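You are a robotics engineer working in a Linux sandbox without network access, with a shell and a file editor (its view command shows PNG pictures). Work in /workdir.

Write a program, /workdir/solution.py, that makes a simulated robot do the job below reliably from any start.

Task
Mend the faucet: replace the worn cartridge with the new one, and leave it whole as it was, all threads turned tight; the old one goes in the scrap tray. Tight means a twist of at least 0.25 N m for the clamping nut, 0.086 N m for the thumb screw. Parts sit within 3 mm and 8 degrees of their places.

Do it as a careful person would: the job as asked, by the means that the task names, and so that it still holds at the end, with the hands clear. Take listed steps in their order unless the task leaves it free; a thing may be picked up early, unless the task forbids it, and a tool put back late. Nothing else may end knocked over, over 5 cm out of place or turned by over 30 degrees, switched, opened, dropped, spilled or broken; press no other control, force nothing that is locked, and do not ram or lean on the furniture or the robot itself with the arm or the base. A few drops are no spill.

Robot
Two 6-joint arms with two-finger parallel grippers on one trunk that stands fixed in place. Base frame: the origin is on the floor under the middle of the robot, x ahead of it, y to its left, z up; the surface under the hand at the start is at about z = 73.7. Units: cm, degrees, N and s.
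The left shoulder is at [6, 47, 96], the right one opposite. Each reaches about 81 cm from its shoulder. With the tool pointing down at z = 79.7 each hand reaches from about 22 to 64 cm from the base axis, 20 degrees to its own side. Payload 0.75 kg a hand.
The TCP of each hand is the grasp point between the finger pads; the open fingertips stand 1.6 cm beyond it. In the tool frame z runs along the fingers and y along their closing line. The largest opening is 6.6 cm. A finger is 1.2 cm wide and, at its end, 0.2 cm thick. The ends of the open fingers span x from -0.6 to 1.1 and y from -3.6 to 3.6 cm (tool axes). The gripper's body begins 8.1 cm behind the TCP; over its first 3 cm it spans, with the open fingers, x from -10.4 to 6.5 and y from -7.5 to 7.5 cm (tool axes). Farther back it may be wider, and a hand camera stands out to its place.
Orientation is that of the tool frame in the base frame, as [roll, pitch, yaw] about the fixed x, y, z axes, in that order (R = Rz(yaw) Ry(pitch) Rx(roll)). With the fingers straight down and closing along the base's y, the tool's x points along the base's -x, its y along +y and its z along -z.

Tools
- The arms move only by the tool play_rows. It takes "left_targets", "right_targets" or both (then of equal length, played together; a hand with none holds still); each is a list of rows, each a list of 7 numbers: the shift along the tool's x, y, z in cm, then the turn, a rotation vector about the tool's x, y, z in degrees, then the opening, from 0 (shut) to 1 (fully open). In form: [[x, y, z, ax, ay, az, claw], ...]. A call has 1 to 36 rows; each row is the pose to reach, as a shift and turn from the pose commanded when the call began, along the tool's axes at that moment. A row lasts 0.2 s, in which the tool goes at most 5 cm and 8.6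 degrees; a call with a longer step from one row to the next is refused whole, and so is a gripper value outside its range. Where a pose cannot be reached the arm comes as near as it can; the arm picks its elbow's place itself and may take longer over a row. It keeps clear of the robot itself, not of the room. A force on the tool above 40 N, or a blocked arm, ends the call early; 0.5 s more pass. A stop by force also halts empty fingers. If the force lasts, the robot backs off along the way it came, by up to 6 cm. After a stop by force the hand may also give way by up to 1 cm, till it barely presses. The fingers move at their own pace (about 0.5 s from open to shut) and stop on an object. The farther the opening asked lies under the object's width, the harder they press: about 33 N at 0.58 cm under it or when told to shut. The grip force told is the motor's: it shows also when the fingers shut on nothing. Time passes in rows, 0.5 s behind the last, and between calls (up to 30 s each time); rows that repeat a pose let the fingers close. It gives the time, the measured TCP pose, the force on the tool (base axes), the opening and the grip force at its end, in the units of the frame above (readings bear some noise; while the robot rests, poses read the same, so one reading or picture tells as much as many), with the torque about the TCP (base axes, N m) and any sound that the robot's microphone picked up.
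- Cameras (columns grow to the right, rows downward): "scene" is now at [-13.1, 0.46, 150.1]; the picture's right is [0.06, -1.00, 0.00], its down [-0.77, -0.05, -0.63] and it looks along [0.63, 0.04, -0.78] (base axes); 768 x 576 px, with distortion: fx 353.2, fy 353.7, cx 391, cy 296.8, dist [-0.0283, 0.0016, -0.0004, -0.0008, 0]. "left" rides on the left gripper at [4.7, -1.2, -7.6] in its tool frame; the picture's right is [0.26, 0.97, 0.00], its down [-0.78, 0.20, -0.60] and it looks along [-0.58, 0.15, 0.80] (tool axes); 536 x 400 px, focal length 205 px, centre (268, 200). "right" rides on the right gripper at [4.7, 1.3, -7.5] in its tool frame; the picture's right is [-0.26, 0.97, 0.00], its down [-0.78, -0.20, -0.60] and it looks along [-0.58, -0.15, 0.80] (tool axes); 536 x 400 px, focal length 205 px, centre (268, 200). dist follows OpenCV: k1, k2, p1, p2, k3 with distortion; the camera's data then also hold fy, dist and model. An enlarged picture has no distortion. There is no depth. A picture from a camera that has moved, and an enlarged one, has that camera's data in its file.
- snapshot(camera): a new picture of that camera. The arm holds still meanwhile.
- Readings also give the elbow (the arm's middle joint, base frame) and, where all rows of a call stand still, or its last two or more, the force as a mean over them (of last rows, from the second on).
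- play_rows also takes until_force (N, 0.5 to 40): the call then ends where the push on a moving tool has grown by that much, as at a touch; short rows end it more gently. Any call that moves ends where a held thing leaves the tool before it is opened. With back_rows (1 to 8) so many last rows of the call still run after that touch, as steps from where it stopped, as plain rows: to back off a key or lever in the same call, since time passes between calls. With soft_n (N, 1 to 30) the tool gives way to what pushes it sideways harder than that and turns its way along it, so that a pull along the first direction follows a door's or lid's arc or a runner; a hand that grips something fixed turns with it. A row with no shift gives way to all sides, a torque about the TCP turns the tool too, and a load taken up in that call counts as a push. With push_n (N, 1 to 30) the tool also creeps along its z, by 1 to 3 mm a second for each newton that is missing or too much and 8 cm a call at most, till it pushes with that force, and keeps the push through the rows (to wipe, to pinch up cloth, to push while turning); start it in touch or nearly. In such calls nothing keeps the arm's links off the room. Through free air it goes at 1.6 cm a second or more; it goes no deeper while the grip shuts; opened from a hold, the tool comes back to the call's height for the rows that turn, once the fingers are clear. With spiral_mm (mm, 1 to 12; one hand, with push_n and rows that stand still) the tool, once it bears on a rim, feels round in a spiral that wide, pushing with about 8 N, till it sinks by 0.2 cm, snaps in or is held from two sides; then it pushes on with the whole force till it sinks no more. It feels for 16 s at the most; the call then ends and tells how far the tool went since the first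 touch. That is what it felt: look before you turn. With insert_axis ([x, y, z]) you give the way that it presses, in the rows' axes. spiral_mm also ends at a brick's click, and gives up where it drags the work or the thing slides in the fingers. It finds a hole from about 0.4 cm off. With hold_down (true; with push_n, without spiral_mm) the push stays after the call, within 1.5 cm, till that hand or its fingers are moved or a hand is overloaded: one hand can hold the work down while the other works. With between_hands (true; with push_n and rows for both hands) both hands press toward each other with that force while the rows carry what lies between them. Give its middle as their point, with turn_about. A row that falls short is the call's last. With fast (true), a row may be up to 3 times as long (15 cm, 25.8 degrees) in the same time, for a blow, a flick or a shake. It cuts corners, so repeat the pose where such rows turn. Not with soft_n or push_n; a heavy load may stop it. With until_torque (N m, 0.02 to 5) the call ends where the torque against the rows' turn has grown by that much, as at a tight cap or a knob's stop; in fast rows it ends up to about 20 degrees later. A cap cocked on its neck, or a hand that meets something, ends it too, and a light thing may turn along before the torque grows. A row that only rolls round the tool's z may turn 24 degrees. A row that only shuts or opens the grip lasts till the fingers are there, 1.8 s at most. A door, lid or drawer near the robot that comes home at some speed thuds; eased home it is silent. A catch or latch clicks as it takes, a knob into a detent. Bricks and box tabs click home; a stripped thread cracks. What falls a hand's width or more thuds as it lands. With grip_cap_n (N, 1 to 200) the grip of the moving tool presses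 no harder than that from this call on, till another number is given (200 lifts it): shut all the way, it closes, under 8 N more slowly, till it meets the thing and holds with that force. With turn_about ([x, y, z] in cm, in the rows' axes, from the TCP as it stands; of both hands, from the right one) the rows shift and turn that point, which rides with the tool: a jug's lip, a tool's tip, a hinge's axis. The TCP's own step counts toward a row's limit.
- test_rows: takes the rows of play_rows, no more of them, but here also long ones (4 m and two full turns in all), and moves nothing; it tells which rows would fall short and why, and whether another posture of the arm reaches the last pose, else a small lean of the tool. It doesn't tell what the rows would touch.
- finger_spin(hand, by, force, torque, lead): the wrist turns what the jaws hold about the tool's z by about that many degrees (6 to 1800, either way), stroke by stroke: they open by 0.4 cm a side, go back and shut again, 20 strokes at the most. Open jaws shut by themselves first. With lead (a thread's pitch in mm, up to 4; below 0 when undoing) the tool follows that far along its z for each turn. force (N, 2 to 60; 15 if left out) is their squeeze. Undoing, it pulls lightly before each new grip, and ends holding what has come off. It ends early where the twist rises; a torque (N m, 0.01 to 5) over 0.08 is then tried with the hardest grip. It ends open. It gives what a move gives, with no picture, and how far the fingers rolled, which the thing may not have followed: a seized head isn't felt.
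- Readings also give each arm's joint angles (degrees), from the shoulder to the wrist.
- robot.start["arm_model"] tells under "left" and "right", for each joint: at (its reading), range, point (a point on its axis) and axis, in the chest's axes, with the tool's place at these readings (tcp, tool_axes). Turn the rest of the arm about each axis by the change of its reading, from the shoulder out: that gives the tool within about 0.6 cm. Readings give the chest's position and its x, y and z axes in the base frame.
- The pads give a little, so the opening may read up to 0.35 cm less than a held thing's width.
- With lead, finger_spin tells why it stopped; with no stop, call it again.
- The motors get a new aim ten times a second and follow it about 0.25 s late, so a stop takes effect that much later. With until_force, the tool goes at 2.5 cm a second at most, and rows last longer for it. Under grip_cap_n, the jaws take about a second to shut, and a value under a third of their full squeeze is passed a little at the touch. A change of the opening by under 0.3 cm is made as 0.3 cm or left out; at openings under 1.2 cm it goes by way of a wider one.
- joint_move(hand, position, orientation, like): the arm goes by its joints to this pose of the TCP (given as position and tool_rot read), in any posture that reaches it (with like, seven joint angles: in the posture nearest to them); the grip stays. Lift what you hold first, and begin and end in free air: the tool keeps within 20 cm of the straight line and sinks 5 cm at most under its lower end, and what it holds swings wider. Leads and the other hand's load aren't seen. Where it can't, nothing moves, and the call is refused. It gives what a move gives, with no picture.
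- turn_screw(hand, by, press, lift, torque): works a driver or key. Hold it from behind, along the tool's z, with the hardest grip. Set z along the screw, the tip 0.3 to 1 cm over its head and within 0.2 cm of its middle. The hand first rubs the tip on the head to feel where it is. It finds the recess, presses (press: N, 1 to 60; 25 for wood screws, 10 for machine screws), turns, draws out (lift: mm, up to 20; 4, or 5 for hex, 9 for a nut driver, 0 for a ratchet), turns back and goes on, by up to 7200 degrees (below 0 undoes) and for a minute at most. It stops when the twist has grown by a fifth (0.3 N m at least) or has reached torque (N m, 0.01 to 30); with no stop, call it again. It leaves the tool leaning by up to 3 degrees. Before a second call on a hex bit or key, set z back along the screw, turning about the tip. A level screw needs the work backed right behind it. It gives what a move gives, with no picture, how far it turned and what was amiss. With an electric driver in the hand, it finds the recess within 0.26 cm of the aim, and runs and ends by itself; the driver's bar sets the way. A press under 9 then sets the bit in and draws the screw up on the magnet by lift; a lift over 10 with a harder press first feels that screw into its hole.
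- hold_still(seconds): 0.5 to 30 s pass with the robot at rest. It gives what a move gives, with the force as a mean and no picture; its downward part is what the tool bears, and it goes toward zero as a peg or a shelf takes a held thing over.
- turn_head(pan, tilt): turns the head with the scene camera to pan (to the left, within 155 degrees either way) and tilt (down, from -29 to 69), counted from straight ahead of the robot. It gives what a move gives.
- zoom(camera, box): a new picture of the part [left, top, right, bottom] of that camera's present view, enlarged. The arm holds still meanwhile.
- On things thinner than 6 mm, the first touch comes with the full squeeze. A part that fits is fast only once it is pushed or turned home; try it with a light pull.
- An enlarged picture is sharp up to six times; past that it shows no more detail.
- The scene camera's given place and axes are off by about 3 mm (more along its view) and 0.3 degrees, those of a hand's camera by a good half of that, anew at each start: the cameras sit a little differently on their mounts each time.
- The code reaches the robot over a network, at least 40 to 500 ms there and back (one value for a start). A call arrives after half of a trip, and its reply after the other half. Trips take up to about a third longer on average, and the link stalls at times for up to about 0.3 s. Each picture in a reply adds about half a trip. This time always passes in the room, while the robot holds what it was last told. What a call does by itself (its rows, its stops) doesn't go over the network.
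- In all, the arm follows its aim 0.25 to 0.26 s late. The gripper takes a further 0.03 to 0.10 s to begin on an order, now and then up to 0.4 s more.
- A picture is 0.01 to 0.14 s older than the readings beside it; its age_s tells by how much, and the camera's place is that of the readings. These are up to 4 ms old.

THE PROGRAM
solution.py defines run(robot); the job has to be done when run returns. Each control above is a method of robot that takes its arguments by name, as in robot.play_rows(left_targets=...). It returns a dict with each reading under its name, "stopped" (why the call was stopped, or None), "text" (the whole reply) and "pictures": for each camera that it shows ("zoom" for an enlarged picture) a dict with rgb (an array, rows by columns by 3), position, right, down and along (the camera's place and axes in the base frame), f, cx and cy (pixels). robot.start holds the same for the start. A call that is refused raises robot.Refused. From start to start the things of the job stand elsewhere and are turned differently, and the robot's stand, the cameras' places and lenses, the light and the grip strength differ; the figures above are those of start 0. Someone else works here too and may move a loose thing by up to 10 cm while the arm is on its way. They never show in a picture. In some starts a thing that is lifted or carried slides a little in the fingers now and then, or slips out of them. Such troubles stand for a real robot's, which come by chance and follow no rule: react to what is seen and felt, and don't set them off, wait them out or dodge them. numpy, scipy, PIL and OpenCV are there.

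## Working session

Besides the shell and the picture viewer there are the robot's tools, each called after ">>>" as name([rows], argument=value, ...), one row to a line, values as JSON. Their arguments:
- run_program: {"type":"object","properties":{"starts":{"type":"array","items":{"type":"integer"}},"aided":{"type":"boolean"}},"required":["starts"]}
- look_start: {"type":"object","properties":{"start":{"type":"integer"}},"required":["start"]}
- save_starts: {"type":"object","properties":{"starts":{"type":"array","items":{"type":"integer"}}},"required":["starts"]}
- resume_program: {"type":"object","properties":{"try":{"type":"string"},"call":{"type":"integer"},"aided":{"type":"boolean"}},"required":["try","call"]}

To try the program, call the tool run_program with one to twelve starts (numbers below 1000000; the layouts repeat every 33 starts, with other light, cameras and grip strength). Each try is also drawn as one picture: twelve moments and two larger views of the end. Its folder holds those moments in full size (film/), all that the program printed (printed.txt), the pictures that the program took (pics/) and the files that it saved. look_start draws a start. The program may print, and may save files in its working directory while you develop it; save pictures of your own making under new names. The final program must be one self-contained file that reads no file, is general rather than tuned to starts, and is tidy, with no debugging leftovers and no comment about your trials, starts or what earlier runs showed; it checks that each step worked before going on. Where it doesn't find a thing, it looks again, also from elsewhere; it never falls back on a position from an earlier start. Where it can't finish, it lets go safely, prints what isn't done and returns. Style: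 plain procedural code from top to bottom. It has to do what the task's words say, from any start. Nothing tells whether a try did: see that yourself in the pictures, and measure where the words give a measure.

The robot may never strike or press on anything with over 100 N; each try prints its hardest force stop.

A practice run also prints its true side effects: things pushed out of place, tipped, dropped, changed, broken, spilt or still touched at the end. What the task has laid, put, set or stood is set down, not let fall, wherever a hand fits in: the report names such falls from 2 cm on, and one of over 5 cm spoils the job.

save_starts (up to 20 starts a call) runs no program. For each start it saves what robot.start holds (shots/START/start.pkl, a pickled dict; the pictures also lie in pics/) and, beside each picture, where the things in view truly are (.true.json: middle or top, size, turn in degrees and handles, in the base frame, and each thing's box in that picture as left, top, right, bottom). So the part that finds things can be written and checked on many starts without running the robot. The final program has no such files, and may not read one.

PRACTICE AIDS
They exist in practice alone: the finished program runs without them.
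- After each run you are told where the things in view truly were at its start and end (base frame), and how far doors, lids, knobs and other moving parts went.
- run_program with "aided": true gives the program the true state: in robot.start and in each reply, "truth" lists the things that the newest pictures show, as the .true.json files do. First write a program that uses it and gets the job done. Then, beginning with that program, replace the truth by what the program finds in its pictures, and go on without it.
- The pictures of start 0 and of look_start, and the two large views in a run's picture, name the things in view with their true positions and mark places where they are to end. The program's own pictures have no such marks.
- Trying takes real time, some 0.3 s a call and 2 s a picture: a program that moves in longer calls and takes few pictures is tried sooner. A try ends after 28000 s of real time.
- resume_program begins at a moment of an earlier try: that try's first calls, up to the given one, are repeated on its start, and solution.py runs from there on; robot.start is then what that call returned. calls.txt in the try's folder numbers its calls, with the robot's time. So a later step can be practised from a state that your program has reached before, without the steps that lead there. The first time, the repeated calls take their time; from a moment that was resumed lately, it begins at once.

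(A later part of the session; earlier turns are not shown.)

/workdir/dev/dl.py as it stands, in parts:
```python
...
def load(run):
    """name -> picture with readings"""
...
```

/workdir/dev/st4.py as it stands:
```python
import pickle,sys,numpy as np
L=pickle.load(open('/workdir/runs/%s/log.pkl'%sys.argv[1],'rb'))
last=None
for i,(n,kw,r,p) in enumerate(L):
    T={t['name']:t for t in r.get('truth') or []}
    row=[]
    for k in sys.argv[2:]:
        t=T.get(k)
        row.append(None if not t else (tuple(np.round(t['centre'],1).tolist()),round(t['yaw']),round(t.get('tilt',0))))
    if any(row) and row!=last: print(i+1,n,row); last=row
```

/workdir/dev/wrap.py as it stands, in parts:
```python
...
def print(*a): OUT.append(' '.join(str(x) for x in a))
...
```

```bash
cd /workdir && python3 dev/st4.py 073_start349 'faucet lever' 'thumb screw' | awk '$1>500' | cut -c1-120; sed -n 313,402p runs/073_start349/dev.txt | grep -v true | cut -c1-190
```

```text
505 play_rows [((37.7, 35.0, 78.3), -87, 1), ((45.8, 26.1, 75.0), 121, 90)]
507 play_rows [((40.6, 5.1, 95.9), -85, 0), ((45.8, 26.1, 75.0), 121, 90)]
509 play_rows [((40.6, 5.2, 95.2), -85, 0), ((45.8, 26.1, 75.0), 121, 90)]
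510 play_rows [((40.4, 5.2, 95.2), -85, 1), ((45.8, 26.1, 75.0), 121, 90)]
511 play_rows [((40.6, 5.0, 95.4), -85, 0), ((45.8, 26.1, 75.0), 121, 90)]
512 play_rows [((40.6, 5.0, 94.7), -85, 0), ((45.8, 26.1, 75.0), 121, 90)]
513 play_rows [((40.6, 5.0, 95.2), -85, 0), ((45.8, 26.1, 75.0), 121, 90)]
514 play_rows [((40.6, 5.0, 94.8), -85, 0), ((45.8, 26.1, 75.0), 121, 90)]
515 play_rows [((40.6, 5.0, 94.4), -85, 0), ((45.8, 26.1, 75.0), 121, 90)]
516 play_rows [((40.6, 5.0, 93.6), -85, 0), ((45.8, 26.1, 75.0), 121, 90)]
517 play_rows [((40.6, 4.9, 93.3), -85, 0), ((45.8, 26.1, 75.0), 121, 90)]
518 play_rows [((40.6, 5.0, 93.3), -85, 0), ((45.8, 26.1, 75.0), 121, 90)]
519 play_rows [((40.6, 5.0, 92.9), -85, 0), ((45.8, 26.1, 75.0), 121, 90)]
520 play_rows [((40.6, 5.0, 92.9), -86, 0), ((45.8, 26.1, 75.0), 121, 90)]
522 play_rows [((40.5, 4.9, 92.7), -83, 3), ((45.8, 26.1, 75.0), 121, 90)]
537 play_rows [((40.5, 4.9, 92.7), -83, 3), ((45.8, 26.0, 75.0), 121, 90)]
538 play_rows [((40.5, 4.9, 92.7), -83, 3), ((45.5, 26.2, 77.1), 117, 91)]
540 play_rows [((40.5, 4.9, 92.7), -83, 3), ((43.6, 5.5, 96.4), -165, 0)]
542 play_rows [((40.5, 4.9, 92.7), -83, 3), ((43.7, 5.3, 96.0), -166, 0)]
543 play_rows [((40.5, 4.9, 92.7), -83, 3), ((43.8, 5.3, 95.9), -166, 0)]
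546 play_rows [((40.5, 4.9, 92.7), -83, 3), ((43.8, 5.2, 96.1), -166, 0)]
548 play_rows [((40.5, 4.9, 92.7), -83, 3), ((43.7, 5.2, 95.5), -167, 0)]
549 play_rows [((40.5, 4.9, 92.7), -83, 3), ((43.8, 5.2, 94.8), -167, 0)]
550 play_rows [((40.5, 4.9, 92.7), -83, 3), ((43.9, 5.3, 94.2), -165, 0)]
551 play_rows [((40.5, 4.9, 92.7), -83, 3), ((43.9, 5.3, 94.1), -165, 0)]
570 play_rows [((40.6, 4.9, 92.7), -83, 3), ((43.9, 5.3, 94.0), 55, 0)]
571 play_rows [((40.5, 4.9, 92.7), -83, 3), ((43.9, 5.3, 94.0), 55, 0)]
573 play_rows [((40.6, 4.8, 92.8), -82, 3), ((43.9, 5.3, 94.0), 55, 0)]
577 play_rows [((40.6, 4.8, 92.8), -82, 3), ((43.9, 5.3, 94.0), -82, 0)]
578 play_rows [((40.6, 4.8, 92.7), -82, 3), ((43.9, 5.3, 94.0), -82, 0)]
580 play_rows [((40.6, 4.8, 92.8), -82, 3), ((43.9, 5.3, 94.0), -82, 0)]
583 play_rows [((40.6, 4.9, 92.8), -82, 3), ((43.9, 5.3, 94.0), 140, 0)]
584 play_rows [((40.6, 4.9, 92.8), -82, 3), ((43.9, 5.3, 94.0), 139, 0)]
591 play_rows [((40.6, 4.9, 92.8), -82, 3), ((43.9, 5.3, 94.0), 4, 0)]
595 play_rows [((40.6, 4.9, 92.7), -82, 3), ((43.9, 5.3, 94.0), 4, 0)]
596 play_rows [((40.6, 4.9, 92.7), -82, 3), ((43.9, 5.3, 93.9), -130, 0)]
601 play_rows [((40.5, 4.9, 92.8), -82, 3), ((43.9, 5.3, 93.9), -130, 0)]
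603 play_rows [((40.6, 4.9, 92.7), -82, 3), ((43.9, 5.3, 93.9), -130, 0)]
606 play_rows [((40.5, 4.9, 92.8), -82, 2), ((43.9, 5.3, 93.9), 95, 0)]
608 play_rows [((40.5, 4.9, 92.9), -82, 0), ((43.9, 5.3, 93.9), 95, 0)]
609 play_rows [((40.6, 4.5, 92.9), -77, 0), ((43.9, 5.3, 93.9), 95, 0)]
612 play_rows [((40.6, 4.6, 92.9), -77, 0), ((43.9, 5.3, 93.9), 95, 0)]
613 play_rows [((40.6, 4.6, 92.9), -77, 0), ((43.9, 5.3, 93.9), -37, 0)]
616 play_rows [((40.6, 4.5, 92.9), -77, 0), ((43.9, 5.3, 93.9), -37, 0)]
620 play_rows [((40.6, 4.5, 92.9), -77, 0), ((43.9, 5.3, 93.9), -158, 0)]
628 play_rows [((40.6, 4.5, 92.9), -77, 0), ((43.9, 5.3, 93.9), -165, 0)]
629 play_rows [((40.6, 4.5, 92.9), -77, 0), ((43.9, 5.3, 93.9), -166, 0)]
643 play_rows [((40.6, 4.5, 92.9), -77, 0), ((43.9, 5.3, 93.9), -170, 0)]
646 play_rows [((40.6, 4.5, 92.9), -77, 0), ((43.9, 5.3, 93.9), -175, 0)]
649 play_rows [((40.6, 4.5, 92.9), -77, 0), ((43.9, 5.3, 93.9), -179, 0)]
650 hold_still [((40.6, 4.5, 92.9), -77, 0), ((43.9, 5.3, 93.9), -180, 0)]
652 play_rows [((40.6, 4.5, 92.9), -77, 0), ((43.9, 5.3, 93.9), 177, 0)]
653 hold_still [((40.6, 4.5, 92.9), -77, 0), ((43.9, 5.3, 93.9), 176, 0)]
655 play_rows [((40.6, 4.5, 92.9), -77, 0), ((43.9, 5.3, 93.9), 175, 0)]
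659 hold_still [((40.6, 4.5, 92.9), -77, 0), ((43.9, 5.3, 93.9), 174, 0)]
665 hold_still [((40.6, 4.5, 92.9), -77, 0), ((43.9, 5.3, 93.9), 173, 0)]
667 play_rows [((40.6, 4.5, 92.9), -77, 0), ((43.9, 5.3, 93.9), 171, 0)]
668 hold_still [((40.6, 4.5, 92.9), -77, 0), ((43.9, 5.3, 93.9), 170, 0)]
676 play_rows [((40.6, 4.5, 92.9), -77, 0), ((43.9, 5.3, 93.9), 169, 0)]
695 play_rows [((40.6, 4.5, 92.9), -77, 0), ((43.9, 5.3, 93.9), 168, 0)]
701 play_rows [((40.6, 4.5, 92.9), -77, 0), ((43.9, 5.3, 93.9), 167, 0)]
708 hold_still [((40.6, 4.5, 92.9), -77, 0), ((43.9, 5.3, 93.9), 166, 0)]
713 play_rows [((40.6, 4.5, 92.9), -77, 0), ((43.9, 5.3, 93.9), 165, 0)]
722 play_rows [((40.6, 4.5, 92.9), -77, 0), ((43.9, 5.3, 93.9), 164, 0)]
726 hold_still [((40.6, 4.5, 92.9), -77, 0), ((43.9, 5.3, 93.9), 163, 0)]
   seat screw 0.63 [ 0.01 -0.02  0.21] [ 0.63  0.48 -0.  ] [0.63 0.63 0.62 0.15 0.14 0.15 0.21 0.27 0.27 0.27 0.26 0.09 0.02 0.1  0.1  0.1 ]
strokes screw 10 -123 17
   sight 0.59 [-0.01 -0.03 -0.11  0.16 -0.09  0.65] [-0.   -0.03 -0.1   0.14 -0.08  0.61]
[569] grasp screw t 1161.4 [43.22  5.39 95.66] z [9.1  3.86] yaw 22.2 F [8.19, -9.12, -1.05] T [0.2, 0.22, 0.04] w 1.71 10.4
[570] in 1188 lag [ 0.57 -0.2  -0.34 -0.17  0.28  0.24] t 1166.0 [43.43  5.58 95.6 ] z [-4.34 -8.2 ] yaw -117.9 F [-14.7, 12.3, -0.5] T [-0.09, -0.29, 0.12] w 1.71 9.7
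[576] grasp screw t 1177.7 [43.04  5.35 95.79] z [9.2  3.23] yaw 22.0 F [7.22, -9.01, -1.06] T [-0.07, 0.12, -0.02] w 1.71 9.8
[577] in 1048 lag [ 0.38 -0.74  0.42  0.06 -0.59  0.31] t 1182.3 [43.5   5.68 95.71] z [-4.69 -8.22] yaw -117.8 F [-6.2, 4.8, 2.8] T [0.19, 0.09, 0.03] w 1.71 9.6
[582] grasp screw t 1192.8 [43.14  5.33 95.82] z [8.77 3.94] yaw 22.0 F [-6.51, 7.89, 0.4] T [-0.24, -0.26, -0.05] w 1.71 10.0
[583] in 908 lag [ 0.54 -0.03 -0.63 -0.12  0.05  0.29] t 1197.4 [43.49  5.65 95.75] z [-4.19 -8.19] yaw -117.8 F [-17.8, 15.2, -0.7] T [-0.15, -0.25, 0.13] w 1.71 10.1
[590] grasp screw t 1210.2 [43.26  5.38 95.69] z [9.48 3.64] yaw 22.1 F [16.13, -18.86, 2.77] T [0.04, 0.05, 0.03] w 1.71 9.5
[591] in 768 lag [ 0.56 -0.02 -0.77 -0.19  0.46  0.25] t 1214.8 [43.44  5.58 95.65] z [-3.9  -8.25] yaw -118.0 F [-13.8, 12.1, -0.3] T [-0.22, -0.3, 0.07] w 1.71 10.5
[595] grasp screw t 1224.3 [43.15  5.36 95.72] z [9.27 3.67] yaw 22.0 F [-12.27, 15.16, -2.19] T [-0.06, -0.25, -0.02] w 1.71 10.5
[596] in 628 lag [ 0.3   0.18 -0.38  0.19  0.56  0.23] t 1228.9 [43.5   5.7  95.62] z [-4.37 -8.3 ] yaw -117.8 F [2.9, -3.0, 7.0] T [0.18, 0.17, -0.01] w 1.71 9.8
   settle 2 [-0.23  0.31 -0.47]
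   settle 3 [-0.2   0.26 -0.46]
[605] grasp screw t 1244.0 [43.19  5.38 95.63] z [9.4  3.57] yaw 21.8 F [12.31, -14.97, 1.64] T [-0.33, -0.09, -0.05] w 1.71 9.8
[606] in 488 lag [ 0.31 -0.2   0.48  0.35 -0.07  0.23] t 1248.6 [43.48  5.63 95.53] z [-4.66 -8.24] yaw -117.6 F [-13.2, 11.4, 1.4] T [-0.19, -0.28, 0.09] w 1.71 10.2
[612] grasp screw t 1260.2 [43.21  5.4  95.78] z [9.17 3.65] yaw 22.1 F [5.07, -6.29, -0.7] T [-0.19, -0.22, -0.04] w 1.71 9.9
[613] in 348 lag [ 0.34  0.37 -0.25  0.16  0.71  0.27] t 1264.8 [43.48  5.68 95.57] z [-4.25 -8.38] yaw -117.6 F [-11.2, 8.9, 3.1] T [-0.17, -0.3, 0.1] w 1.71 10.9
[619] grasp screw t 1276.9 [43.29  5.41 95.54] z [8.98 3.93] yaw 22.2 F [13.66, -16.96, 1.14] T [0.27, 0.14, 0.08] w 1.71 9.9
[620] in 208 lag [ 0.45 -0.31  0.25 -0.12 -0.03  0.3 ] t 1281.5 [43.51  5.7  95.35] z [-4.18 -8.07] yaw -117.6 F [-13.8, 11.0, -0.1] T [-0.16, -0.25, 0.13] w 1.71 10.1
[627] grasp screw t 1294.5 [43.18  5.39 95.28] z [9.01 3.82] yaw 22.2 F [-1.67, 2.26, -1.8] T [-0.19, -0.29, 0.0] w 1.71 9.4
[628] in 68 lag [ 0.38 -1.74 -0.34  0.01 -0.32  0.55] t 1297.2 [42.82  5.94 95.23] z [ 6.48 -6.42] yaw -45.4 F [3.6, -5.0, 0.4] T [-0.03, -0.07, 0.06] w 1.6 9.1
   settle 6 [-0.09  0.19 -0.36]
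[642] grasp screw t 1316.8 [43.25  5.41 95.94] z [9.8  2.89] yaw 17.1 F [16.73, -20.31, 3.92] T [0.07, 0.11, 0.02] w 1.62 32.8
[645] tight idle 0.026 twist 0.000 lag [ 0.18 -2.4   0.68 -0.22 -0.62  0.53] t 1320.5 [43.25  5.43 95.94] z [9.96 1.93] yaw 12.5 F [17.08, -21.03, 5.12] T [0.39, 0.11, 0.02] w 1.62 33.3
[648] tight idle 0.026 twist 0.028 lag [ 0.18 -2.19  0.28 -0.21 -0.24  0.61] t 1324.2 [43.24  5.44 95.94] z [10.32  0.92] yaw 7.4 F [16.98, -20.73, 4.5] T [0.29, 0.1, 0.09] w 1.62 33.0
[651] tight idle 0.026 twist 0.061 lag [ 0.04 -2.23  0.39  0.2  -0.31  0.69] t 1327.9 [43.24  5.46 95.94] z [10.17 -0.18] yaw 2.7 F [17.25, -21.05, 4.04] T [0.18, 0.22, 0.09] w 1.65 32.8
[654] tight idle 0.026 twist 0.078 lag [ 0.2  -2.25  0.37 -0.23 -0.32  1.45] t 1331.7 [43.23  5.46 95.93] z [10.36 -0.78] yaw -1.8 F [16.06, -19.11, 4.7] T [0.22, 0.11, 0.09] w 1.65 33.6
[657] tight idle 0.026 twist 0.090 lag [ 0.18 -2.07  0.07 -0.16 -0.06  1.2 ] t 1335.4 [43.22  5.48 95.95] z [10.33 -1.7 ] yaw -7.1 F [5.95, -7.56, 0.03] T [-0.18, -0.26, 0.07] w 1.65 33.3
[660] tight idle 0.026 twist 0.090 lag [ 0.27 -0.83  0.47 -0.38 -0.42  0.79] t 1339.1 [43.23  5.48 95.92] z [10.22 -2.23] yaw -12.4 F [10.99, -12.91, 10.6] T [0.32, 0.09, 0.05] w 1.65 32.7
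[663] tight idle 0.026 twist 0.090 lag [ 0.24 -2.13  0.12 -0.31 -0.13  1.44] t 1342.8 [43.21  5.51 95.92] z [10.01 -3.24] yaw -16.9 F [16.75, -19.21, 3.09] T [0.14, 0.14, 0.07] w 1.65 33.4
[666] tight idle 0.026 twist 0.090 lag [ 0.1  -0.1   1.02  0.06 -0.85  1.11] t 1346.5 [43.27  5.49 95.88] z [ 9.18 -4.1 ] yaw -22.1 F [2.57, -3.0, 13.83] T [0.29, 0.1, 0.09] w 1.65 32.6
[669] tight idle 0.026 twist 0.110 lag [ 0.13 -2.09  0.    0.04  0.06  1.14] t 1350.2 [43.23  5.52 95.88] z [ 9.1  -5.22] yaw -27.2 F [11.81, -13.72, 0.56] T [0.12, 0.0, 0.14] w 1.62 32.7
[672] tight idle 0.026 twist 0.110 lag [ 0.27  0.15 -0.14 -0.29  0.21  1.04] t 1354.0 [43.21  5.54 95.87] z [ 8.66 -5.49] yaw -32.4 F [-4.89, 4.57, 7.33] T [0.17, -0.05, 0.07] w 1.62 33.4
[675] tight idle 0.026 twist 0.110 lag [ 0.23  0.18  0.36 -0.21 -0.23  0.88] t 1357.7 [43.26  5.52 95.81] z [ 8.23 -6.33] yaw -37.3 F [6.02, -7.55, 15.85] T [0.28, 0.14, 0.05] w 1.62 32.9
[678] tight idle 0.026 twist 0.110 lag [ 0.23  0.09  0.12 -0.2   0.31  0.89] t 1361.4 [43.24  5.56 95.79] z [ 7.47 -6.94] yaw -42.4 F [-5.89, 5.58, 5.12] T [-0.23, -0.31, 0.1] w 1.65 33.3
[683] grasp screw t 1370.5 [43.21  5.38 95.87] z [9.4  3.56] yaw 22.4 F [6.92, -9.3, -1.53] T [-0.13, -0.07, -0.01] w 1.71 9.9
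[684] in 90 lag [ 0.2   0.24 -0.33 -0.05  0.13  0.62] t 1373.9 [43.21  5.82 95.38] z [ 3.61 -8.59] yaw -67.3 F [-10.5, 10.9, 3.5] T [-0.11, -0.3, 0.08] w 1.71 10.0
   settle 2 [ 0.25 -0.04  0.95]
[694] grasp screw t 1388.4 [43.1   5.39 95.26] z [9.33 2.71] yaw 17.3 F [20.99, -25.44, 2.98] T [0.47, 0.27, 0.09] w 1.62 33.1
[697] tight idle -0.001 twist 0.180 lag [ 0.32 -2.11 -0.5  -0.03  0.24  1.77] t 1392.1 [43.09  5.39 95.26] z [9.72 2.28] yaw 13.1 F [19.15, -24.05, 1.91] T [0.08, 0.07, 0.15] w 1.65 33.4
[700] tight idle -0.001 twist 0.180 lag [ 0.34 -1.76 -1.15  0.07  0.76  1.18] t 1395.9 [43.02  5.4  95.25] z [9.92 1.13] yaw 7.7 F [18.67, -23.11, 1.94] T [0.17, 0.07, 0.13] w 1.65 33.6
[703] tight idle -0.001 twist 0.180 lag [ 0.34 -2.25 -1.13 -0.   -0.02  1.  ] t 1399.6 [43.05  5.41 95.25] z [9.71 0.61] yaw 2.6 F [12.37, -15.26, -1.29] T [0.1, 0.1, 0.08] w 1.65 33.4
[706] tight idle -0.001 twist 0.180 lag [ 0.28 -2.33 -0.07  0.05 -0.18  1.27] t 1403.3 [43.09  5.45 95.26] z [ 9.62 -0.24] yaw -2.2 F [17.27, -20.89, 2.28] T [0.09, 0.11, 0.16] w 1.65 33.3
[709] tight idle -0.001 twist 0.180 lag [ 0.33 -2.1  -0.51 -0.17  0.26  1.73] t 1407.0 [43.11  5.48 95.27] z [ 9.93 -1.2 ] yaw -7.0 F [16.79, -21.24, 1.69] T [0.11, 0.17, 0.16] w 1.65 32.8
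[712] tight idle -0.001 twist 0.184 lag [ 0.26 -2.2  -0.3   0.02  0.04  1.59] t 1410.6 [43.1   5.51 95.27] z [ 9.56 -2.04] yaw -11.8 F [16.31, -19.82, 2.02] T [0.14, 0.12, 0.16] w 1.65 33.3
[715] tight idle -0.001 twist 0.184 lag [ 0.28 -2.01 -0.7  -0.09  0.5   1.21] t 1414.5 [43.13  5.53 95.25] z [ 9.56 -3.01] yaw -17.3 F [7.22, -9.21, -4.78] T [-0.28, -0.27, 0.08] w 1.65 33.2
[718] tight idle -0.001 twist 0.184 lag [ 0.25 -2.32 -1.38  0.07  0.28  0.72] t 1418.2 [43.1   5.55 95.25] z [ 8.9  -3.57] yaw -22.5 F [11.91, -13.92, -4.48] T [0.09, 0.14, 0.1] w 1.65 33.1
[721] tight idle -0.001 twist 0.184 lag [ 0.32 -2.14 -0.43 -0.12  0.06  1.49] t 1421.9 [43.09  5.58 95.26] z [ 8.71 -4.36] yaw -27.0 F [17.44, -19.7, 1.68] T [0.16, 0.09, 0.14] w 1.65 32.5
[724] tight idle -0.001 twist 0.184 lag [ 0.26 -2.34 -1.34 -0.02 -0.23  1.69] t 1425.6 [43.14  5.58 95.25] z [ 8.15 -5.03] yaw -32.0 F [1.67, -2.74, -6.88] T [0.17, -0.05, 0.14] w 1.65 32.9
[727] tight idle -0.001 twist 0.184 lag [ 0.23 -2.46 -0.27 -0.   -0.45  1.65] t 1429.3 [43.17  5.57 95.29] z [ 7.57 -5.75] yaw -36.7 F [17.45, -19.6, -0.06] T [0.17, 0.2, 0.09] w 1.65 33.5
[730] tight idle -0.001 twist 0.184 lag [ 0.23 -1.95 -0.69  0.04  0.28  0.83] t 1433.0 [43.12  5.65 95.3 ] z [ 7.21 -6.65] yaw -42.3 F [15.56, -17.65, 0.41] T [-0.05, -0.14, 0.1] w 1.65 32.9
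== checkpoint 733 check_scrap worn cartridge
   spots [(0.55, array([ 45.5 , -26.5 ,  74.18])), (0.42, array([27.5 , 23.  , 73.78])), (0.35, array([59.  , 14.5 , 73.78])), (0.43, array([27.  , 26.5 , 73.78])), (0.06, array([ 38.5 , -24
```

```bash
cd /workdir && cat > dev/st5.py <<'E'
import pickle,sys,glob,numpy as np
rows=[]
for d in sorted(glob.glob('/workdir/runs/0[4-9]*_start*')):
    if len(sys.argv)>1 and not any(d.split('/')[-1].startswith(a) for a in sys.argv[1:]): continue
    try: L=pickle.load(open(d+'/log.pkl','rb')); txt=open(d+'/dev.txt').read()
    except Exception: continue
    if 'is mended' not in txt or 'survey' not in txt: continue
    import re
    c=int(re.findall(r'checkpoint (\d+) tighten screw',txt)[0])
    def series(k): return [(i+1,t) for i,(n,kw,r,p) in enumerate(L) for t in r.get('truth') or [] if t['name']==k]
    lev=series('faucet lever'); car=series('new cartridge')
    if not lev: continue
    y0=lev[0][1]['yaw']
    pre=[t for i,t in lev if i<=c][-1]['yaw']-y0
    w=lambda a:(a+90)%180-90
    rows.append((d.split('/')[-1],round(w(car[-1][1]['yaw']-y0)),round(pre),round(lev[-1][1]['yaw']-y0)))
print(' | '.join('%s %d %d %d'%(r[0].replace('_start','/'),*r[1:]) for r in rows))
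a=np.array([r[1:] for r in rows]); 
for k in range(3): print(dict(zip(*[x.tolist() for x in np.unique(a[:,k],return_counts=True)])))
E
python3 dev/st5.py; cat src/d_arm.py
```

```text
046/32 2 -1 -1 | 046/33 0 -1 -1 | 046/34 1 0 0 | 046/37 0 -3 -3 | 046/38 1 1 7 | 046/41 1 -2 -2 | 046/48 -1 0 0 | 046/58 0 0 5 | 053/4 -1 -1 0 | 053/43 -2 -2 0 | 053/45 2 3 2 | 053/46 1 1 1 | 053/47 0 0 4 | 053/48 0 0 3 | 053/49 -1 -1 -1 | 053/50 1 1 1 | 053/51 0 0 0 | 054/44 -2 -2 -2 | 055/12 0 0 0 | 055/31 -3 -2 -2 | 071/2004 0 -1 -1 | 071/2005 -1 -1 0 | 071/2011 -2 -2 -2 | 071/2013 -1 -1 -1 | 071/2033 -1 -1 0 | 071/2051 -1 -1 -1 | 071/2063 0 0 0 | 071/2073 2 2 4 | 071/2085 -1 -1 2 | 071/2101 -1 -1 -2 | 071/2125 1 1 0 | 071/2127 0 0 -1 | 073/349 2 2 8
{-3: 1, -2: 3, -1: 9, 0: 10, 1: 6, 2: 4}
{-3: 1, -2: 5, -1: 11, 0: 9, 1: 4, 2: 2, 3: 1}
{-3: 1, -2: 5, -1: 7, 0: 10, 1: 2, 2: 2, 3: 1, 4: 2, 5: 1, 7: 1, 8: 1}


# ---------------------------------------------------------------- the arms
# arm.aim is the commanded pose and arm.angles are the joints as read. arm.errors tell how the arm truly differs:
# six joint offsets, a shift of its foot, and a shift and turn of its camera. All other poses are true ones.

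FULL_WIDTH = 6.6
FLANGE = turn([0, 90, 0])
STIFFNESS = np.array([75.0, 460, 400, 18, 65, 18])  # N cm per degree
USUAL_LAG = np.array([[-0.15, -1.7, -0.85, -0.15, -0.2, -0.25], [0.15, -0.3, -0.05, 0.15, 0.15, 0.2]])  # of each joint, either way
LAG_SPREAD = np.array([0.25, 1.1, 1.3, 0.55, 0.6, 0.6])


def chain(arm, angles):
    """The tool's pose at these joint angles, and each joint's axis and place."""
    axes, place, joints = np.eye(3), arm.shoulder, []
    for angle, axis, link in zip(angles, (2, 1, 1, 0, 1, 0), (0, arm.links[0], arm.links[1], 0, 0, arm.links[2])):
        joints.append((axes[:, axis], place))
        axes = axes @ turn(np.eye(3)[axis] * angle)
        place = place + axes[:, 0] * link
    return frame(place, axes @ FLANGE), joints


def leverage(arm, angles):
    """How far the tool rises for a radian of each joint."""
    tool, joints = chain(arm, angles)
    return np.array([np.cross(axis, tool[:3, 3] - place)[2] for axis, place in joints])


def joint_angles(arm, pose):
    upper, fore, hand = arm.links
    wrist = pose[:3, 3] - hand * pose[:3, 2] - arm.shoulder
    elbow = np.arccos(np.clip((wrist @ wrist - upper ** 2 - fore ** 2) / (2 * upper * fore), -1, 1))
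    lift = np.arctan2(wrist[2], np.hypot(*wrist[:2])) + np.arctan2(fore * np.sin(elbow), upper + fore * np.cos(elbow))
    heading = np.arctan2(wrist[1], wrist[0])
    rest = turn([0, np.degrees(lift - elbow), 0]) @ turn([0, 0, -np.degrees(heading)]) @ pose[:3, :3] @ FLANGE.T
    return np.degrees([heading, -lift, elbow, np.arctan2(rest[1, 0], -rest[2, 0]),
                       np.arccos(np.clip(rest[0, 0], -1, 1)), np.arctan2(rest[0, 1], rest[0, 2])])


def make_arm(robot, side):
    model = robot.start["arm_model"][side]
    chest = frame(robot.start["chest position"], np.transpose(robot.start["chest axes"]))
    corners = apply(chest, [model["point"][1], model["point"][3], model["point"][5], model["tcp"]])
    arm = SimpleNamespace(robot=robot, side=side, shoulder=corners[0], links=np.linalg.norm(np.diff(corners, axis=0), axis=1),
                          errors=np.zeros(15), sightings=[], opening=FULL_WIDTH, aim=None, held=None, hold=None, span=0,
                          snapped=False, sought=None, view=robot.start["pictures"][side], lag=USUAL_LAG.copy())
    note(arm, robot.start)
    tool, joints = chain(arm, arm.angles)
    arm.camera = arm.mount = inverse(tool) @ camera_pose(robot.start["pictures"][side])
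    arm.limits = np.array([sorted(angle + np.sign(axis @ chest[:3, :3] @ model["axis"][j]) * (np.array(model["range"][j]) - model["at"][j]))
                           for j, angle, (axis, _) in zip((0, 1, 3, 4, 5, 6), arm.angles, joints)]).T
    return arm


def note(arm, reply):
    axes = Rotation.from_euler("xyz", reply[arm.side + "_tool_rot"], degrees=True).as_matrix()
    arm.angles = joint_angles(arm, frame(reply[arm.side + "_position"], axes))
    arm.width, arm.torque = reply[arm.side + "_grip_width"], np.array(reply[arm.side + "_torque"])
    arm.posture = list(reply[arm.side + "_joint angles"])
    arm.snapped |= "snap" in (reply.get("heard") or "")
    return reply


def true_pose(arm, angles, errors):
    return frame(errors[6:9]) @ chain(arm, angles + errors[:6])[0]


def tool_pose(arm):
    return true_pose(arm, arm.angles, arm.errors)


def angles_for(arm, pose):
    return joint_angles(arm, frame(-arm.errors[6:9]) @ pose) - arm.errors[:6]


def spread(arm, pose):
    return length((pose[:3, 3] - arm.shoulder)[:2])


def reaches(arm, pose, spare=4):
    angles = angles_for(arm, pose)
    within_limits = (angles > arm.limits[0] + spare).all() and (angles < arm.limits[1] - spare).all()
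    return within_limits and 12 + 3 * spare < angles[2] < 154 - spare and angles[4] > 16 + spare and spread(arm, pose) > 12


def heading_to(arm, place):
    return float(np.degrees(np.arctan2(place[1] - arm.shoulder[1], place[0] - arm.shoulder[0])))


def pointing_down(place, yaw=0.0, lean=0.0):
    """The tool facing along yaw with its camera behind it, and its fingers swung forward from the vertical by lean."""
    return frame(place, turn([0, 0, yaw]) @ turn([0, 180 - lean, 0]))


def swing_to(arm, pose):
    """Go by the joints, after which the commanded pose is known."""
    arm.aim = chain(arm, angles_for(arm, pose) + arm.lag.mean(axis=0))[0]
    note(arm, arm.robot.joint_move(hand=arm.side, position=arm.aim[:3, 3].tolist(), like=arm.posture,
                                   orientation=Rotation.from_matrix(arm.aim[:3, :3]).as_euler("xyz", degrees=True).tolist()))


def between(start, goal, step, swing):
    """Poses on the straight way to the goal, at most step cm and swing degrees apart."""
    shift, rotation = goal[:3, 3] - start[:3, 3], turn_of(inverse(start) @ goal)
    count = max(1, int(np.ceil(max(length(shift) / step, length(rotation) / swing))))
    return [frame(start[:3, 3] + shift * k / count, start[:3, :3] @ turn(rotation * k / count)) for k in range(1, count + 1)]


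def has_lost(arm):
    return arm.held and arm.width < 0.6 * arm.span


def play_rows(arm, aims, **options):
    """Command these poses in one call; tells whether the robot let all of them run."""
    rows = [np.r_[step[:3, 3], turn_of(step), arm.opening / FULL_WIDTH] for step in inverse(arm.aim) @ aims]
    reply = note(arm, arm.robot.play_rows(**{arm.side + "_targets": np.round(rows, 6).tolist()}, **options))
    arm.aim = aims[-1]
    if reply["stopped"] or "out of reach" in reply["text"]:
        swing_to(arm, tool_pose(arm))
    return not reply["stopped"]


def play(arm, aims):
    """Command any number of poses one after the other; tells whether the robot let all of them run."""
    aims = [pose for a, b in zip([arm.aim] + aims, aims) for pose in between(a, b, 6, 24)]
    for first in range(0, len(aims), 36):
        done = play_rows(arm, aims[first:first + 36], fast=True)
        if has_lost(arm):
            raise Mishap(f"the {arm.held} slipped out of the fingers")
        if not done:
            return False
    return True


def follow(arm, path, push=None):
    """Lead the tool along these poses, commanding each joint ahead by the lag that its friction and load give it.

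    With push, the tool may be in touch and bears down by that many newtons; without, the lags are learnt anew at the end.
    """
    last, way, aims = arm.angles, np.zeros(6), []
    for pose in path:
        angles = angles_for(arm, pose)
        way, last = np.clip(way + (angles - last) / 0.08, -1, 1), angles
        order = angles + arm.lag.mean(axis=0) + way * (arm.lag[1] - arm.lag[0]) / 2
        if push:
            order -= push * leverage(arm, angles) / STIFFNESS
        aims.append(chain(arm, np.clip(order, arm.limits[0] + 1, arm.limits[1] - 1))[0])
    start = arm.angles  # dev
    done = play(arm, aims + aims[-1:])
    TRACE.append((arm.side, start, last, way, order, arm.angles, push, len(path), len(LOG) + BASE))  # dev
    if push is None:
        if not done:
            raise Mishap("the arm met something on its way")
        for j in np.flatnonzero((abs(way) == 1) & (abs(last - arm.angles) < 1.5)):
            arm.lag[int(way[j] > 0), j] += 0.6 * (last - arm.angles)[j]
        arm.lag = np.clip(arm.lag, USUAL_LAG - LAG_SPREAD, USUAL_LAG + LAG_SPREAD)


def move(arm, goal, step=3.0, push=None):
    follow(arm, between(tool_pose(arm), goal, step, 10), push)


def settle(arm, goal, within=0.08):
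    for attempt in range(7):
        miss = length((tool_pose(arm) - goal)[:3, 3] * [1, 1, 0.5])
        if miss < within and length(turn_of(inverse(goal) @ tool_pose(arm))) < 0.8:
            return
        if attempt > 1 and miss > 0.3 or attempt == 6: print("   settle", attempt, (tool_pose(arm) - goal)[:3, 3])  # dev
        if miss > 0.5 and attempt > 2:
            swing_to(arm, tool_pose(arm))
            raise Mishap("something holds the hand up")
        move(arm, goal, 1.0)


def set_grip(arm, opening, force=200):
    arm.opening = opening
    play_rows(arm, [arm.aim] * 2, grip_cap_n=force)
```

```bash
cd /workdir && cat src/b_shapes.py; grep -n "def grip_on" -A14 src/g_plan.py; grep -n "def plan_strokes" -A28 src/g_plan.py; grep -n "^TIP\|^WIDTH\|^ROUND" src/*.py; grep -n "def open_width" -A4 src/*.py; grep -n "def place_on_faucet" -A4 src/*.py
```

```text
# ---------------------------------------------------------------- the things of the job
# Each frame has z up along the thing's axis. The spout and the handle point along -x, the cartridge's two lugs along y.

STAND = [box((-7.5, 7.5), (-10, 10), (3.59, 6.13), 0.4),
         box((-9.91, 9.91), (6.02, 10), (0.1, 3.59), 0.4), box((-9.91, 9.91), (-10, -6.02), (0.1, 3.59), 0.4),
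         lathe([(2.86, 6.13), (2.86, 6.655)], [1], 0.3), lathe([(2.567, 6.85), (2.567, 13.395)], [1], 0.3),
         solid([[x, y, z - drop] for x, z in ((-2, 10.49), (-11, 10.89)) for y in (-1.58, 1.58) for drop in (0, 1.6)],
               [segment([-3, y, 9.99], [-10, y, 10.29], 0.4) for y in (-1.58, 1.58)]),
         lathe([(1.836, 13.395), (1.836, 14.56)]), mark(1.545, 14.56)]
HANDLE_SECTION = [(-0.915, 0.3), (0.915, 0.3), (-0.6, 0), (0.6, 0), (-0.6, 0.6), (0.6, 0.6)]
CARTRIDGE = [lathe([(1.51, 0), (1.51, 3.17)]), lathe([(1.0, 3.17), (1.0, 4.29)]),
             box((-0.49, 0.49), (-0.49, 0.49), (4.29, 6.6), 0.12), mark(0.21, 6.6),
             box((-0.27, 0.27), (-1.83, -1.3), (1.245, 1.98), 0.12), box((-0.27, 0.27), (1.3, 1.83), (1.245, 1.98), 0.12)]
SHAPE = {
    "worn cartridge": CARTRIDGE,
    "new cartridge": CARTRIDGE,
    "nut": [lathe([(2.228, 0), (2.228, 2.357), (2.1, 2.484)], [0, 2]), mark(1.106, 2.484), mark(1.86, 0)],
    "dome": [lathe([(2.562, 0)] + [(1.579 + 0.983 * np.cos(a), 2.627 + 0.983 * np.sin(a)) for a in np.linspace(0, np.pi / 2, 10)], [0]),
             mark(1.232, 3.61), mark(2.35, 0)],
    "lever": [lathe([(1.964, 0), (1.964, 2.19), (1.749, 2.406)]), mark(1.8, -0.12), box((-0.56, 0.56), (-0.56, 0.56), (-0.12, 0.3), 0.12),
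              mark(0.18, 2.406, -1.21, 0.605), mark(0.18, 2.406, -1.21, -0.605), mark(0.25, 2.406),
              solid([[x, y, z - drop] for x, z in ((-1.7, 1.89), (-8.47, 3.05)) for y, drop in HANDLE_SECTION],
                    [segment([-1.7, y, 1.89 - drop], [-8.47, y, 3.05 - drop], 0.3) for y, drop in HANDLE_SECTION])],
    "screw": [lathe([(0.808, 0), (0.905, 0.1), (0.905, 1.215), (0.808, 1.315)], [0, 3], 0.12),
              lathe([(0.09, -1.21), (0.182, -1.03), (0.182, 0)], [0], 0.06)],
}
SEAT = {"worn cartridge": 12.6, "new cartridge": 12.6, "nut": 13.71, "dome": 13.4, "lever": 17.25, "screw": 19.66}
LYING = [(90, roll) for roll in (0, 40, 140, 180, 220, 320)]
RESTS = {"worn cartridge": [(0, 0), *LYING], "new cartridge": [(0, 0), *LYING],  # ways to rest: tipped about y, rolled about the axis
         "nut": [(0, 0), (90, 0), (180, 0)], "dome": [(0, 0), (90, 0), (180, 0)], "screw": [(90, 0), (180, 0)],
         "lever": [(0, 0), (-20, 0), (184, 0), (90, 97), (90, -97)]}
TRAY = [box((-6.5, 6.5), (-5, 5), (0, 0.4), 1), box((-6.5, 6.5), (-5, -4.7), (0, 2.8)), box((-6.5, 6.5), (4.7, 5), (0, 2.8)),
        box((-6.5, -6.2), (-5, 5), (0, 2.8)), box((6.2, 6.5), (-5, 5), (0, 2.8))]
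LEAFLET = [solid([[z * 0.51, y, z] for y in np.linspace(-21, 21, 22) for z in np.linspace(0, 26.5, 16)] + [[19.3, -21, 0], [19.3, 21, 0]],
                 [box((0, 0.1), (-21, 21), (0, 29.7), 1, frame(axes=turn([0, 27, 0])))["edges"]])]
PLINTH = [box((8, 18.2), (-60, 60), (80, 84), 0.3)]  # the robot's own, in the base frame


def faucet_shape(parts):
    """The stand with these parts on it, each given with its height over its seat."""
    return STAND + [piece for name, height in parts.items() for piece in lifted(SHAPE[name], SEAT[name] + height)]


@lru_cache
def finger_shape(width):
    blade = [(x, y, 1.65) for x in (-0.65, 0.68) for y in (-0.03, 0.3)] + [(x, y, -4.3) for x in (-2.1, 2.1) for y in (-0.03, 3)]
    root = [(x, y, z) for x in (-3, 3) for y in (0.6, 3.2) for z in (-4.3, -8)]
    return [solid([[x, side * (width / 2 + y), z] for x, y, z in corners]) for corners in (blade, root) for side in (-1, 1)]


@lru_cache
def hand_shape(width):
    return finger_shape(width) + [box((-10.9, 7), (-8, 8), (-22, -7.6)), box((3, 7), (-3.2, 3.2), (-10, -6.3))]


def points_of(shape, pose):
    return apply(pose, np.vstack([np.vstack([piece["corners"], piece["edges"][::3, :3]]) for piece in shape]))
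16:def grip_on(name, yaw, lean, height=None):
17-    """The tool's pose in the part's frame, with the middle of the pads on the part's axis."""
18-    height = height or TIP[name] + 0.6 * np.cos(np.radians(lean)) + abs(np.sin(np.radians(lean)))
19-    return pointing_down(UP * height, yaw, lean) @ frame([0, 0, -1])
20-
21-
22-def width_in(name, grip):
23-    """How wide a part is between the pads: by its ends, by the cartridge's body, or as it is usually taken."""
24-    if abs(grip[2, 1]) > 0.7:
25-        return SHAPE[name][0]["corners"][:, 2].max()
26-    return 3.2 if "cartridge" in name and apply(grip, [0, 0, 1])[2] < 3.5 else WIDTH[name]
27-
28-
29-@lru_cache
30-def usual_grips(name):
117:def plan_strokes(job, arm, name):
118-    """The least lean that leaves the hand room to turn a threaded part, and the yaws between which it can go."""
119-    place, points = place_on_faucet(job, name), obstacles(job)
120-    middle = round(heading_to(arm, place[:3, 3]) - yaw_of(place))
121-    choices = []
122-    for lean in LEANS:
123-        ends = [middle, middle]
124-        for end, way in enumerate((-5, 5)):
125-            while abs(ends[end] - middle) < 90 and easiest(job, arm, name, grip_on(name, ends[end] + way, lean), [place], points)[0] < np.inf:
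126-                ends[end] += way
127-        if ends[1] - ends[0] >= 20:
128-            choices.append((lean, *ends))
129-    if not choices:
130-        raise Stuck(f"the hand has no room to turn the {name}")
131-    return max(choices, key=lambda item: min(item[2] - item[1], 80) - item[0])
132-
133-
134-def goals_of(job, name):
135-    """The poses in which a part may end: in the middle of the scrap tray, or on its seat."""
136-    if name == "worn cartridge":
137-        return resting_poses(name, apply(job.tray, UP * 0.4))
138-    return [seat_of(job, name) @ upright(0, yaw) for yaw in range(0, 360, {"lever": 360, "dome": 360, "new cartridge": 180}.get(name, 20))]
139-
140-
141-def free_spots(job, arm, toward, tilt):
142-    """Poses on bare table, well apart from other things, in which the arm can set down what it holds; the best first.
143-
144-    The part is tipped by tilt in the way that makes the hand lean less.
145-    """
src/g_plan.py:5:ROUND = ("nut", "dome", "screw")
src/g_plan.py:6:TIP = {"worn cartridge": 4.85, "new cartridge": 4.85, "nut": 0.55, "dome": 0.7, "lever": 0.45, "screw": 0.4}  # fingertips over the foot
src/g_plan.py:7:WIDTH = {"worn cartridge": 0.98, "new cartridge": 0.98, "nut": 4.42, "dome": 5.05, "lever": 3.8, "screw": 1.74}
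src/g_plan.py:12:def open_width(width):
src/g_plan.py-13-    return min(width + (1.5 if width < 3.5 else 2.2), FULL_WIDTH)
src/g_plan.py-14-
src/g_plan.py-15-
src/g_plan.py-16-def grip_on(name, yaw, lean, height=None):
src/g_plan.py:61:def place_on_faucet(job, name):
src/g_plan.py-62-    return raised(seat_of(job, name), job.mounted[name])
src/g_plan.py-63-
src/g_plan.py-64-
src/g_plan.py-65-def faucet_top(job):
```

```bash
cd /workdir && cat > dev/st6.py <<'E'
import re,glob,pickle,sys,numpy as np
out=[]
for d in sorted(glob.glob('/workdir/runs/0[4-9]*_start*')):
    if len(sys.argv)>1 and not any(d.split('/')[-1].startswith(a) for a in sys.argv[1:]): continue
    try: L=open(d+'/dev.txt').read().split('\n')
    except Exception: continue
    if not any('survey' in l for l in L): continue
    try: LOG=pickle.load(open(d+'/log.pkl','rb'))
    except Exception: continue
    y0=[t['yaw'] for n,kw,r,p in LOG[:8] for t in r.get('truth') or [] if t['name']=='faucet lever']
    if not y0: continue
    for a,b in zip(L,L[1:]):
        if 'seat lever' in a and 'true' in b:
            v=re.findall(r'\[([^\]]*)\]',a); yaw=float(v[1].split()[2]); z=float(v[0].split()[2]); s=float(a.split()[2])
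            ty=float(b.split(']')[1].split()[0])-y0[0]
            out.append((s,z,yaw,ty)); print(d.split('/')[-1].replace('_start','/'),'%.2f z%.2f %.1f/%d'%out[-1],end=' | ')
o=np.array(out); o=o[o[:,0]>0.4]; print('\n',np.std(o[:,2]-o[:,3]),np.abs(o[:,2]-o[:,3]).max())
E
python3 dev/st6.py; grep -n "def park" -A22 src/g_plan.py
```

```text
042/24 0.76 z0.69 0.1/0 | 042/24 0.76 z0.65 0.0/0 | 042/24 0.76 z0.65 0.1/0 | 042/24 0.79 z0.65 -0.1/1 | 042/24 0.78 z0.68 -0.2/1 | 042/24 0.77 z0.69 0.1/0 | 042/24 0.76 z0.70 0.0/0 | 042/24 0.76 z0.68 -0.2/0 | 042/24 0.76 z0.66 0.1/0 | 042/24 0.77 z0.70 0.1/0 | 042/24 0.75 z0.71 0.0/0 | 042/24 0.77 z0.65 -0.4/0 | 042/24 0.76 z0.67 0.1/0 | 042/24 0.76 z0.69 0.0/0 | 042/26 0.67 z0.17 -1.5/-2 | 042/26 0.67 z0.15 -1.2/-2 | 042/26 0.68 z0.19 0.1/0 | 042/27 0.64 z0.07 -2.5/-2 | 042/27 0.65 z0.10 -0.4/0 | 042/27 0.65 z0.07 -1.1/-1 | 042/29 0.74 z0.06 -1.1/-2 | 042/29 0.74 z0.06 0.3/0 | 042/29 0.74 z0.05 -1.1/-2 | 042/32 0.67 z0.22 -1.6/-1 | 042/32 0.67 z0.19 2.3/3 | 042/32 0.67 z0.18 -1.6/-1 | 046/32 0.65 z0.12 -1.3/-1 | 046/33 0.64 z0.10 -0.7/-1 | 046/34 0.65 z0.15 0.8/0 | 046/37 0.66 z0.16 -2.9/-3 | 046/38 0.72 z0.13 0.2/1 | 046/39 0.67 z0.82 1.9/2 | 046/39 0.16 z0.12 12.2/-6 | 046/39 0.12 z0.41 12.0/-6 | 046/4 0.64 z0.78 0.9/1 | 046/4 0.67 z0.78 0.3/0 | 046/41 0.60 z0.13 -1.5/-2 | 046/42 0.69 z0.49 4.2/4 | 046/42 0.72 z0.57 3.6/3 | 046/42 0.68 z0.20 1.7/1 | 046/48 0.61 z0.18 0.1/0 | 046/58 0.72 z0.08 -0.4/0 | 053/4 0.69 z0.14 -0.3/-1 | 053/43 0.63 z0.13 -1.9/-2 | 053/45 0.72 z0.09 2.7/3 | 053/46 0.68 z0.00 0.7/1 | 053/47 0.70 z0.14 -0.0/0 | 053/48 0.63 z0.12 0.6/0 | 053/49 0.70 z0.19 -0.2/-1 | 053/50 0.70 z0.18 1.2/1 | 053/51 0.69 z0.16 -0.5/0 | 054/44 0.71 z0.06 -1.6/-2 | 054/54 0.58 z0.11 -0.8/-1 | 054/55 0.68 z0.15 -1.4/-1 | 055/12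 0.15 z0.54 -4.5/40 | 055/12 0.71 z0.20 0.0/0 | 055/31 0.69 z0.08 -1.9/-2 | 055/7 0.12 z0.97 -9.0/84 | 055/7 0.71 z0.09 -1.6/-2 | 071/2004 0.75 z0.12 -0.4/-1 | 071/2005 0.67 z0.13 -0.7/-1 | 071/2011 0.61 z0.18 -0.9/-2 | 071/2013 0.72 z0.16 -0.5/-1 | 071/2033 0.65 z0.06 -0.6/-1 | 071/2051 0.66 z0.08 -0.9/-1 | 071/2063 0.68 z0.14 0.9/0 | 071/2073 0.69 z0.17 1.8/2 | 071/2085 0.71 z0.20 -0.3/-1 | 071/2101 0.69 z0.11 -1.6/-1 | 071/2125 0.67 z0.14 0.4/1 | 071/2127 0.74 z0.08 -0.6/0 | 073/349 0.63 z0.10 2.0/2 | 
 0.48717336675290085 1.16
207:def park(job, arm):
208-    if length((tool_pose(arm) - rest_pose(arm))[:3, 3]) > 5:
209-        travel(job, arm, rest_pose(arm))
210-
211-
212-def calibrate(job, arm):
213-    """Look at the faucet from as near as is safe, with the wrist rolled in three ways."""
214-    centre, hand, points = apply(job.faucet, UP * 16), hand_shape(FULL_WIDTH), obstacles(job)
215-    for roll in (0, -60, 60, -30, 30, 0):
216-        nearest = 9 if arm.sightings else 13
217-        poses = [pointing_down(centre, heading_to(arm, centre), lean) @ frame([0, 0, -distance], turn([0, 0, roll]))
218-                 for distance in range(nearest, 40, 3) for lean in LEANS]
219-        poses = [pose for pose in poses if reaches(arm, raised(pose, 1)) and clearance(hand, pose, points) > nearest / 4]
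220-        if poses and len(arm.sightings) < 3:
221-            travel(job, arm, poses[0])
222-            sight(job, arm)
223-    if arm is job.worker and len(arm.sightings) < 2:
224-        raise Stuck("the hand's camera doesn't make out the faucet")
225-
226-
227-def take_turn(job, arm):
228-    """Make way for this arm, and get to know it if it hasn't worked yet."""
229-    for other in job.arms.values():
```

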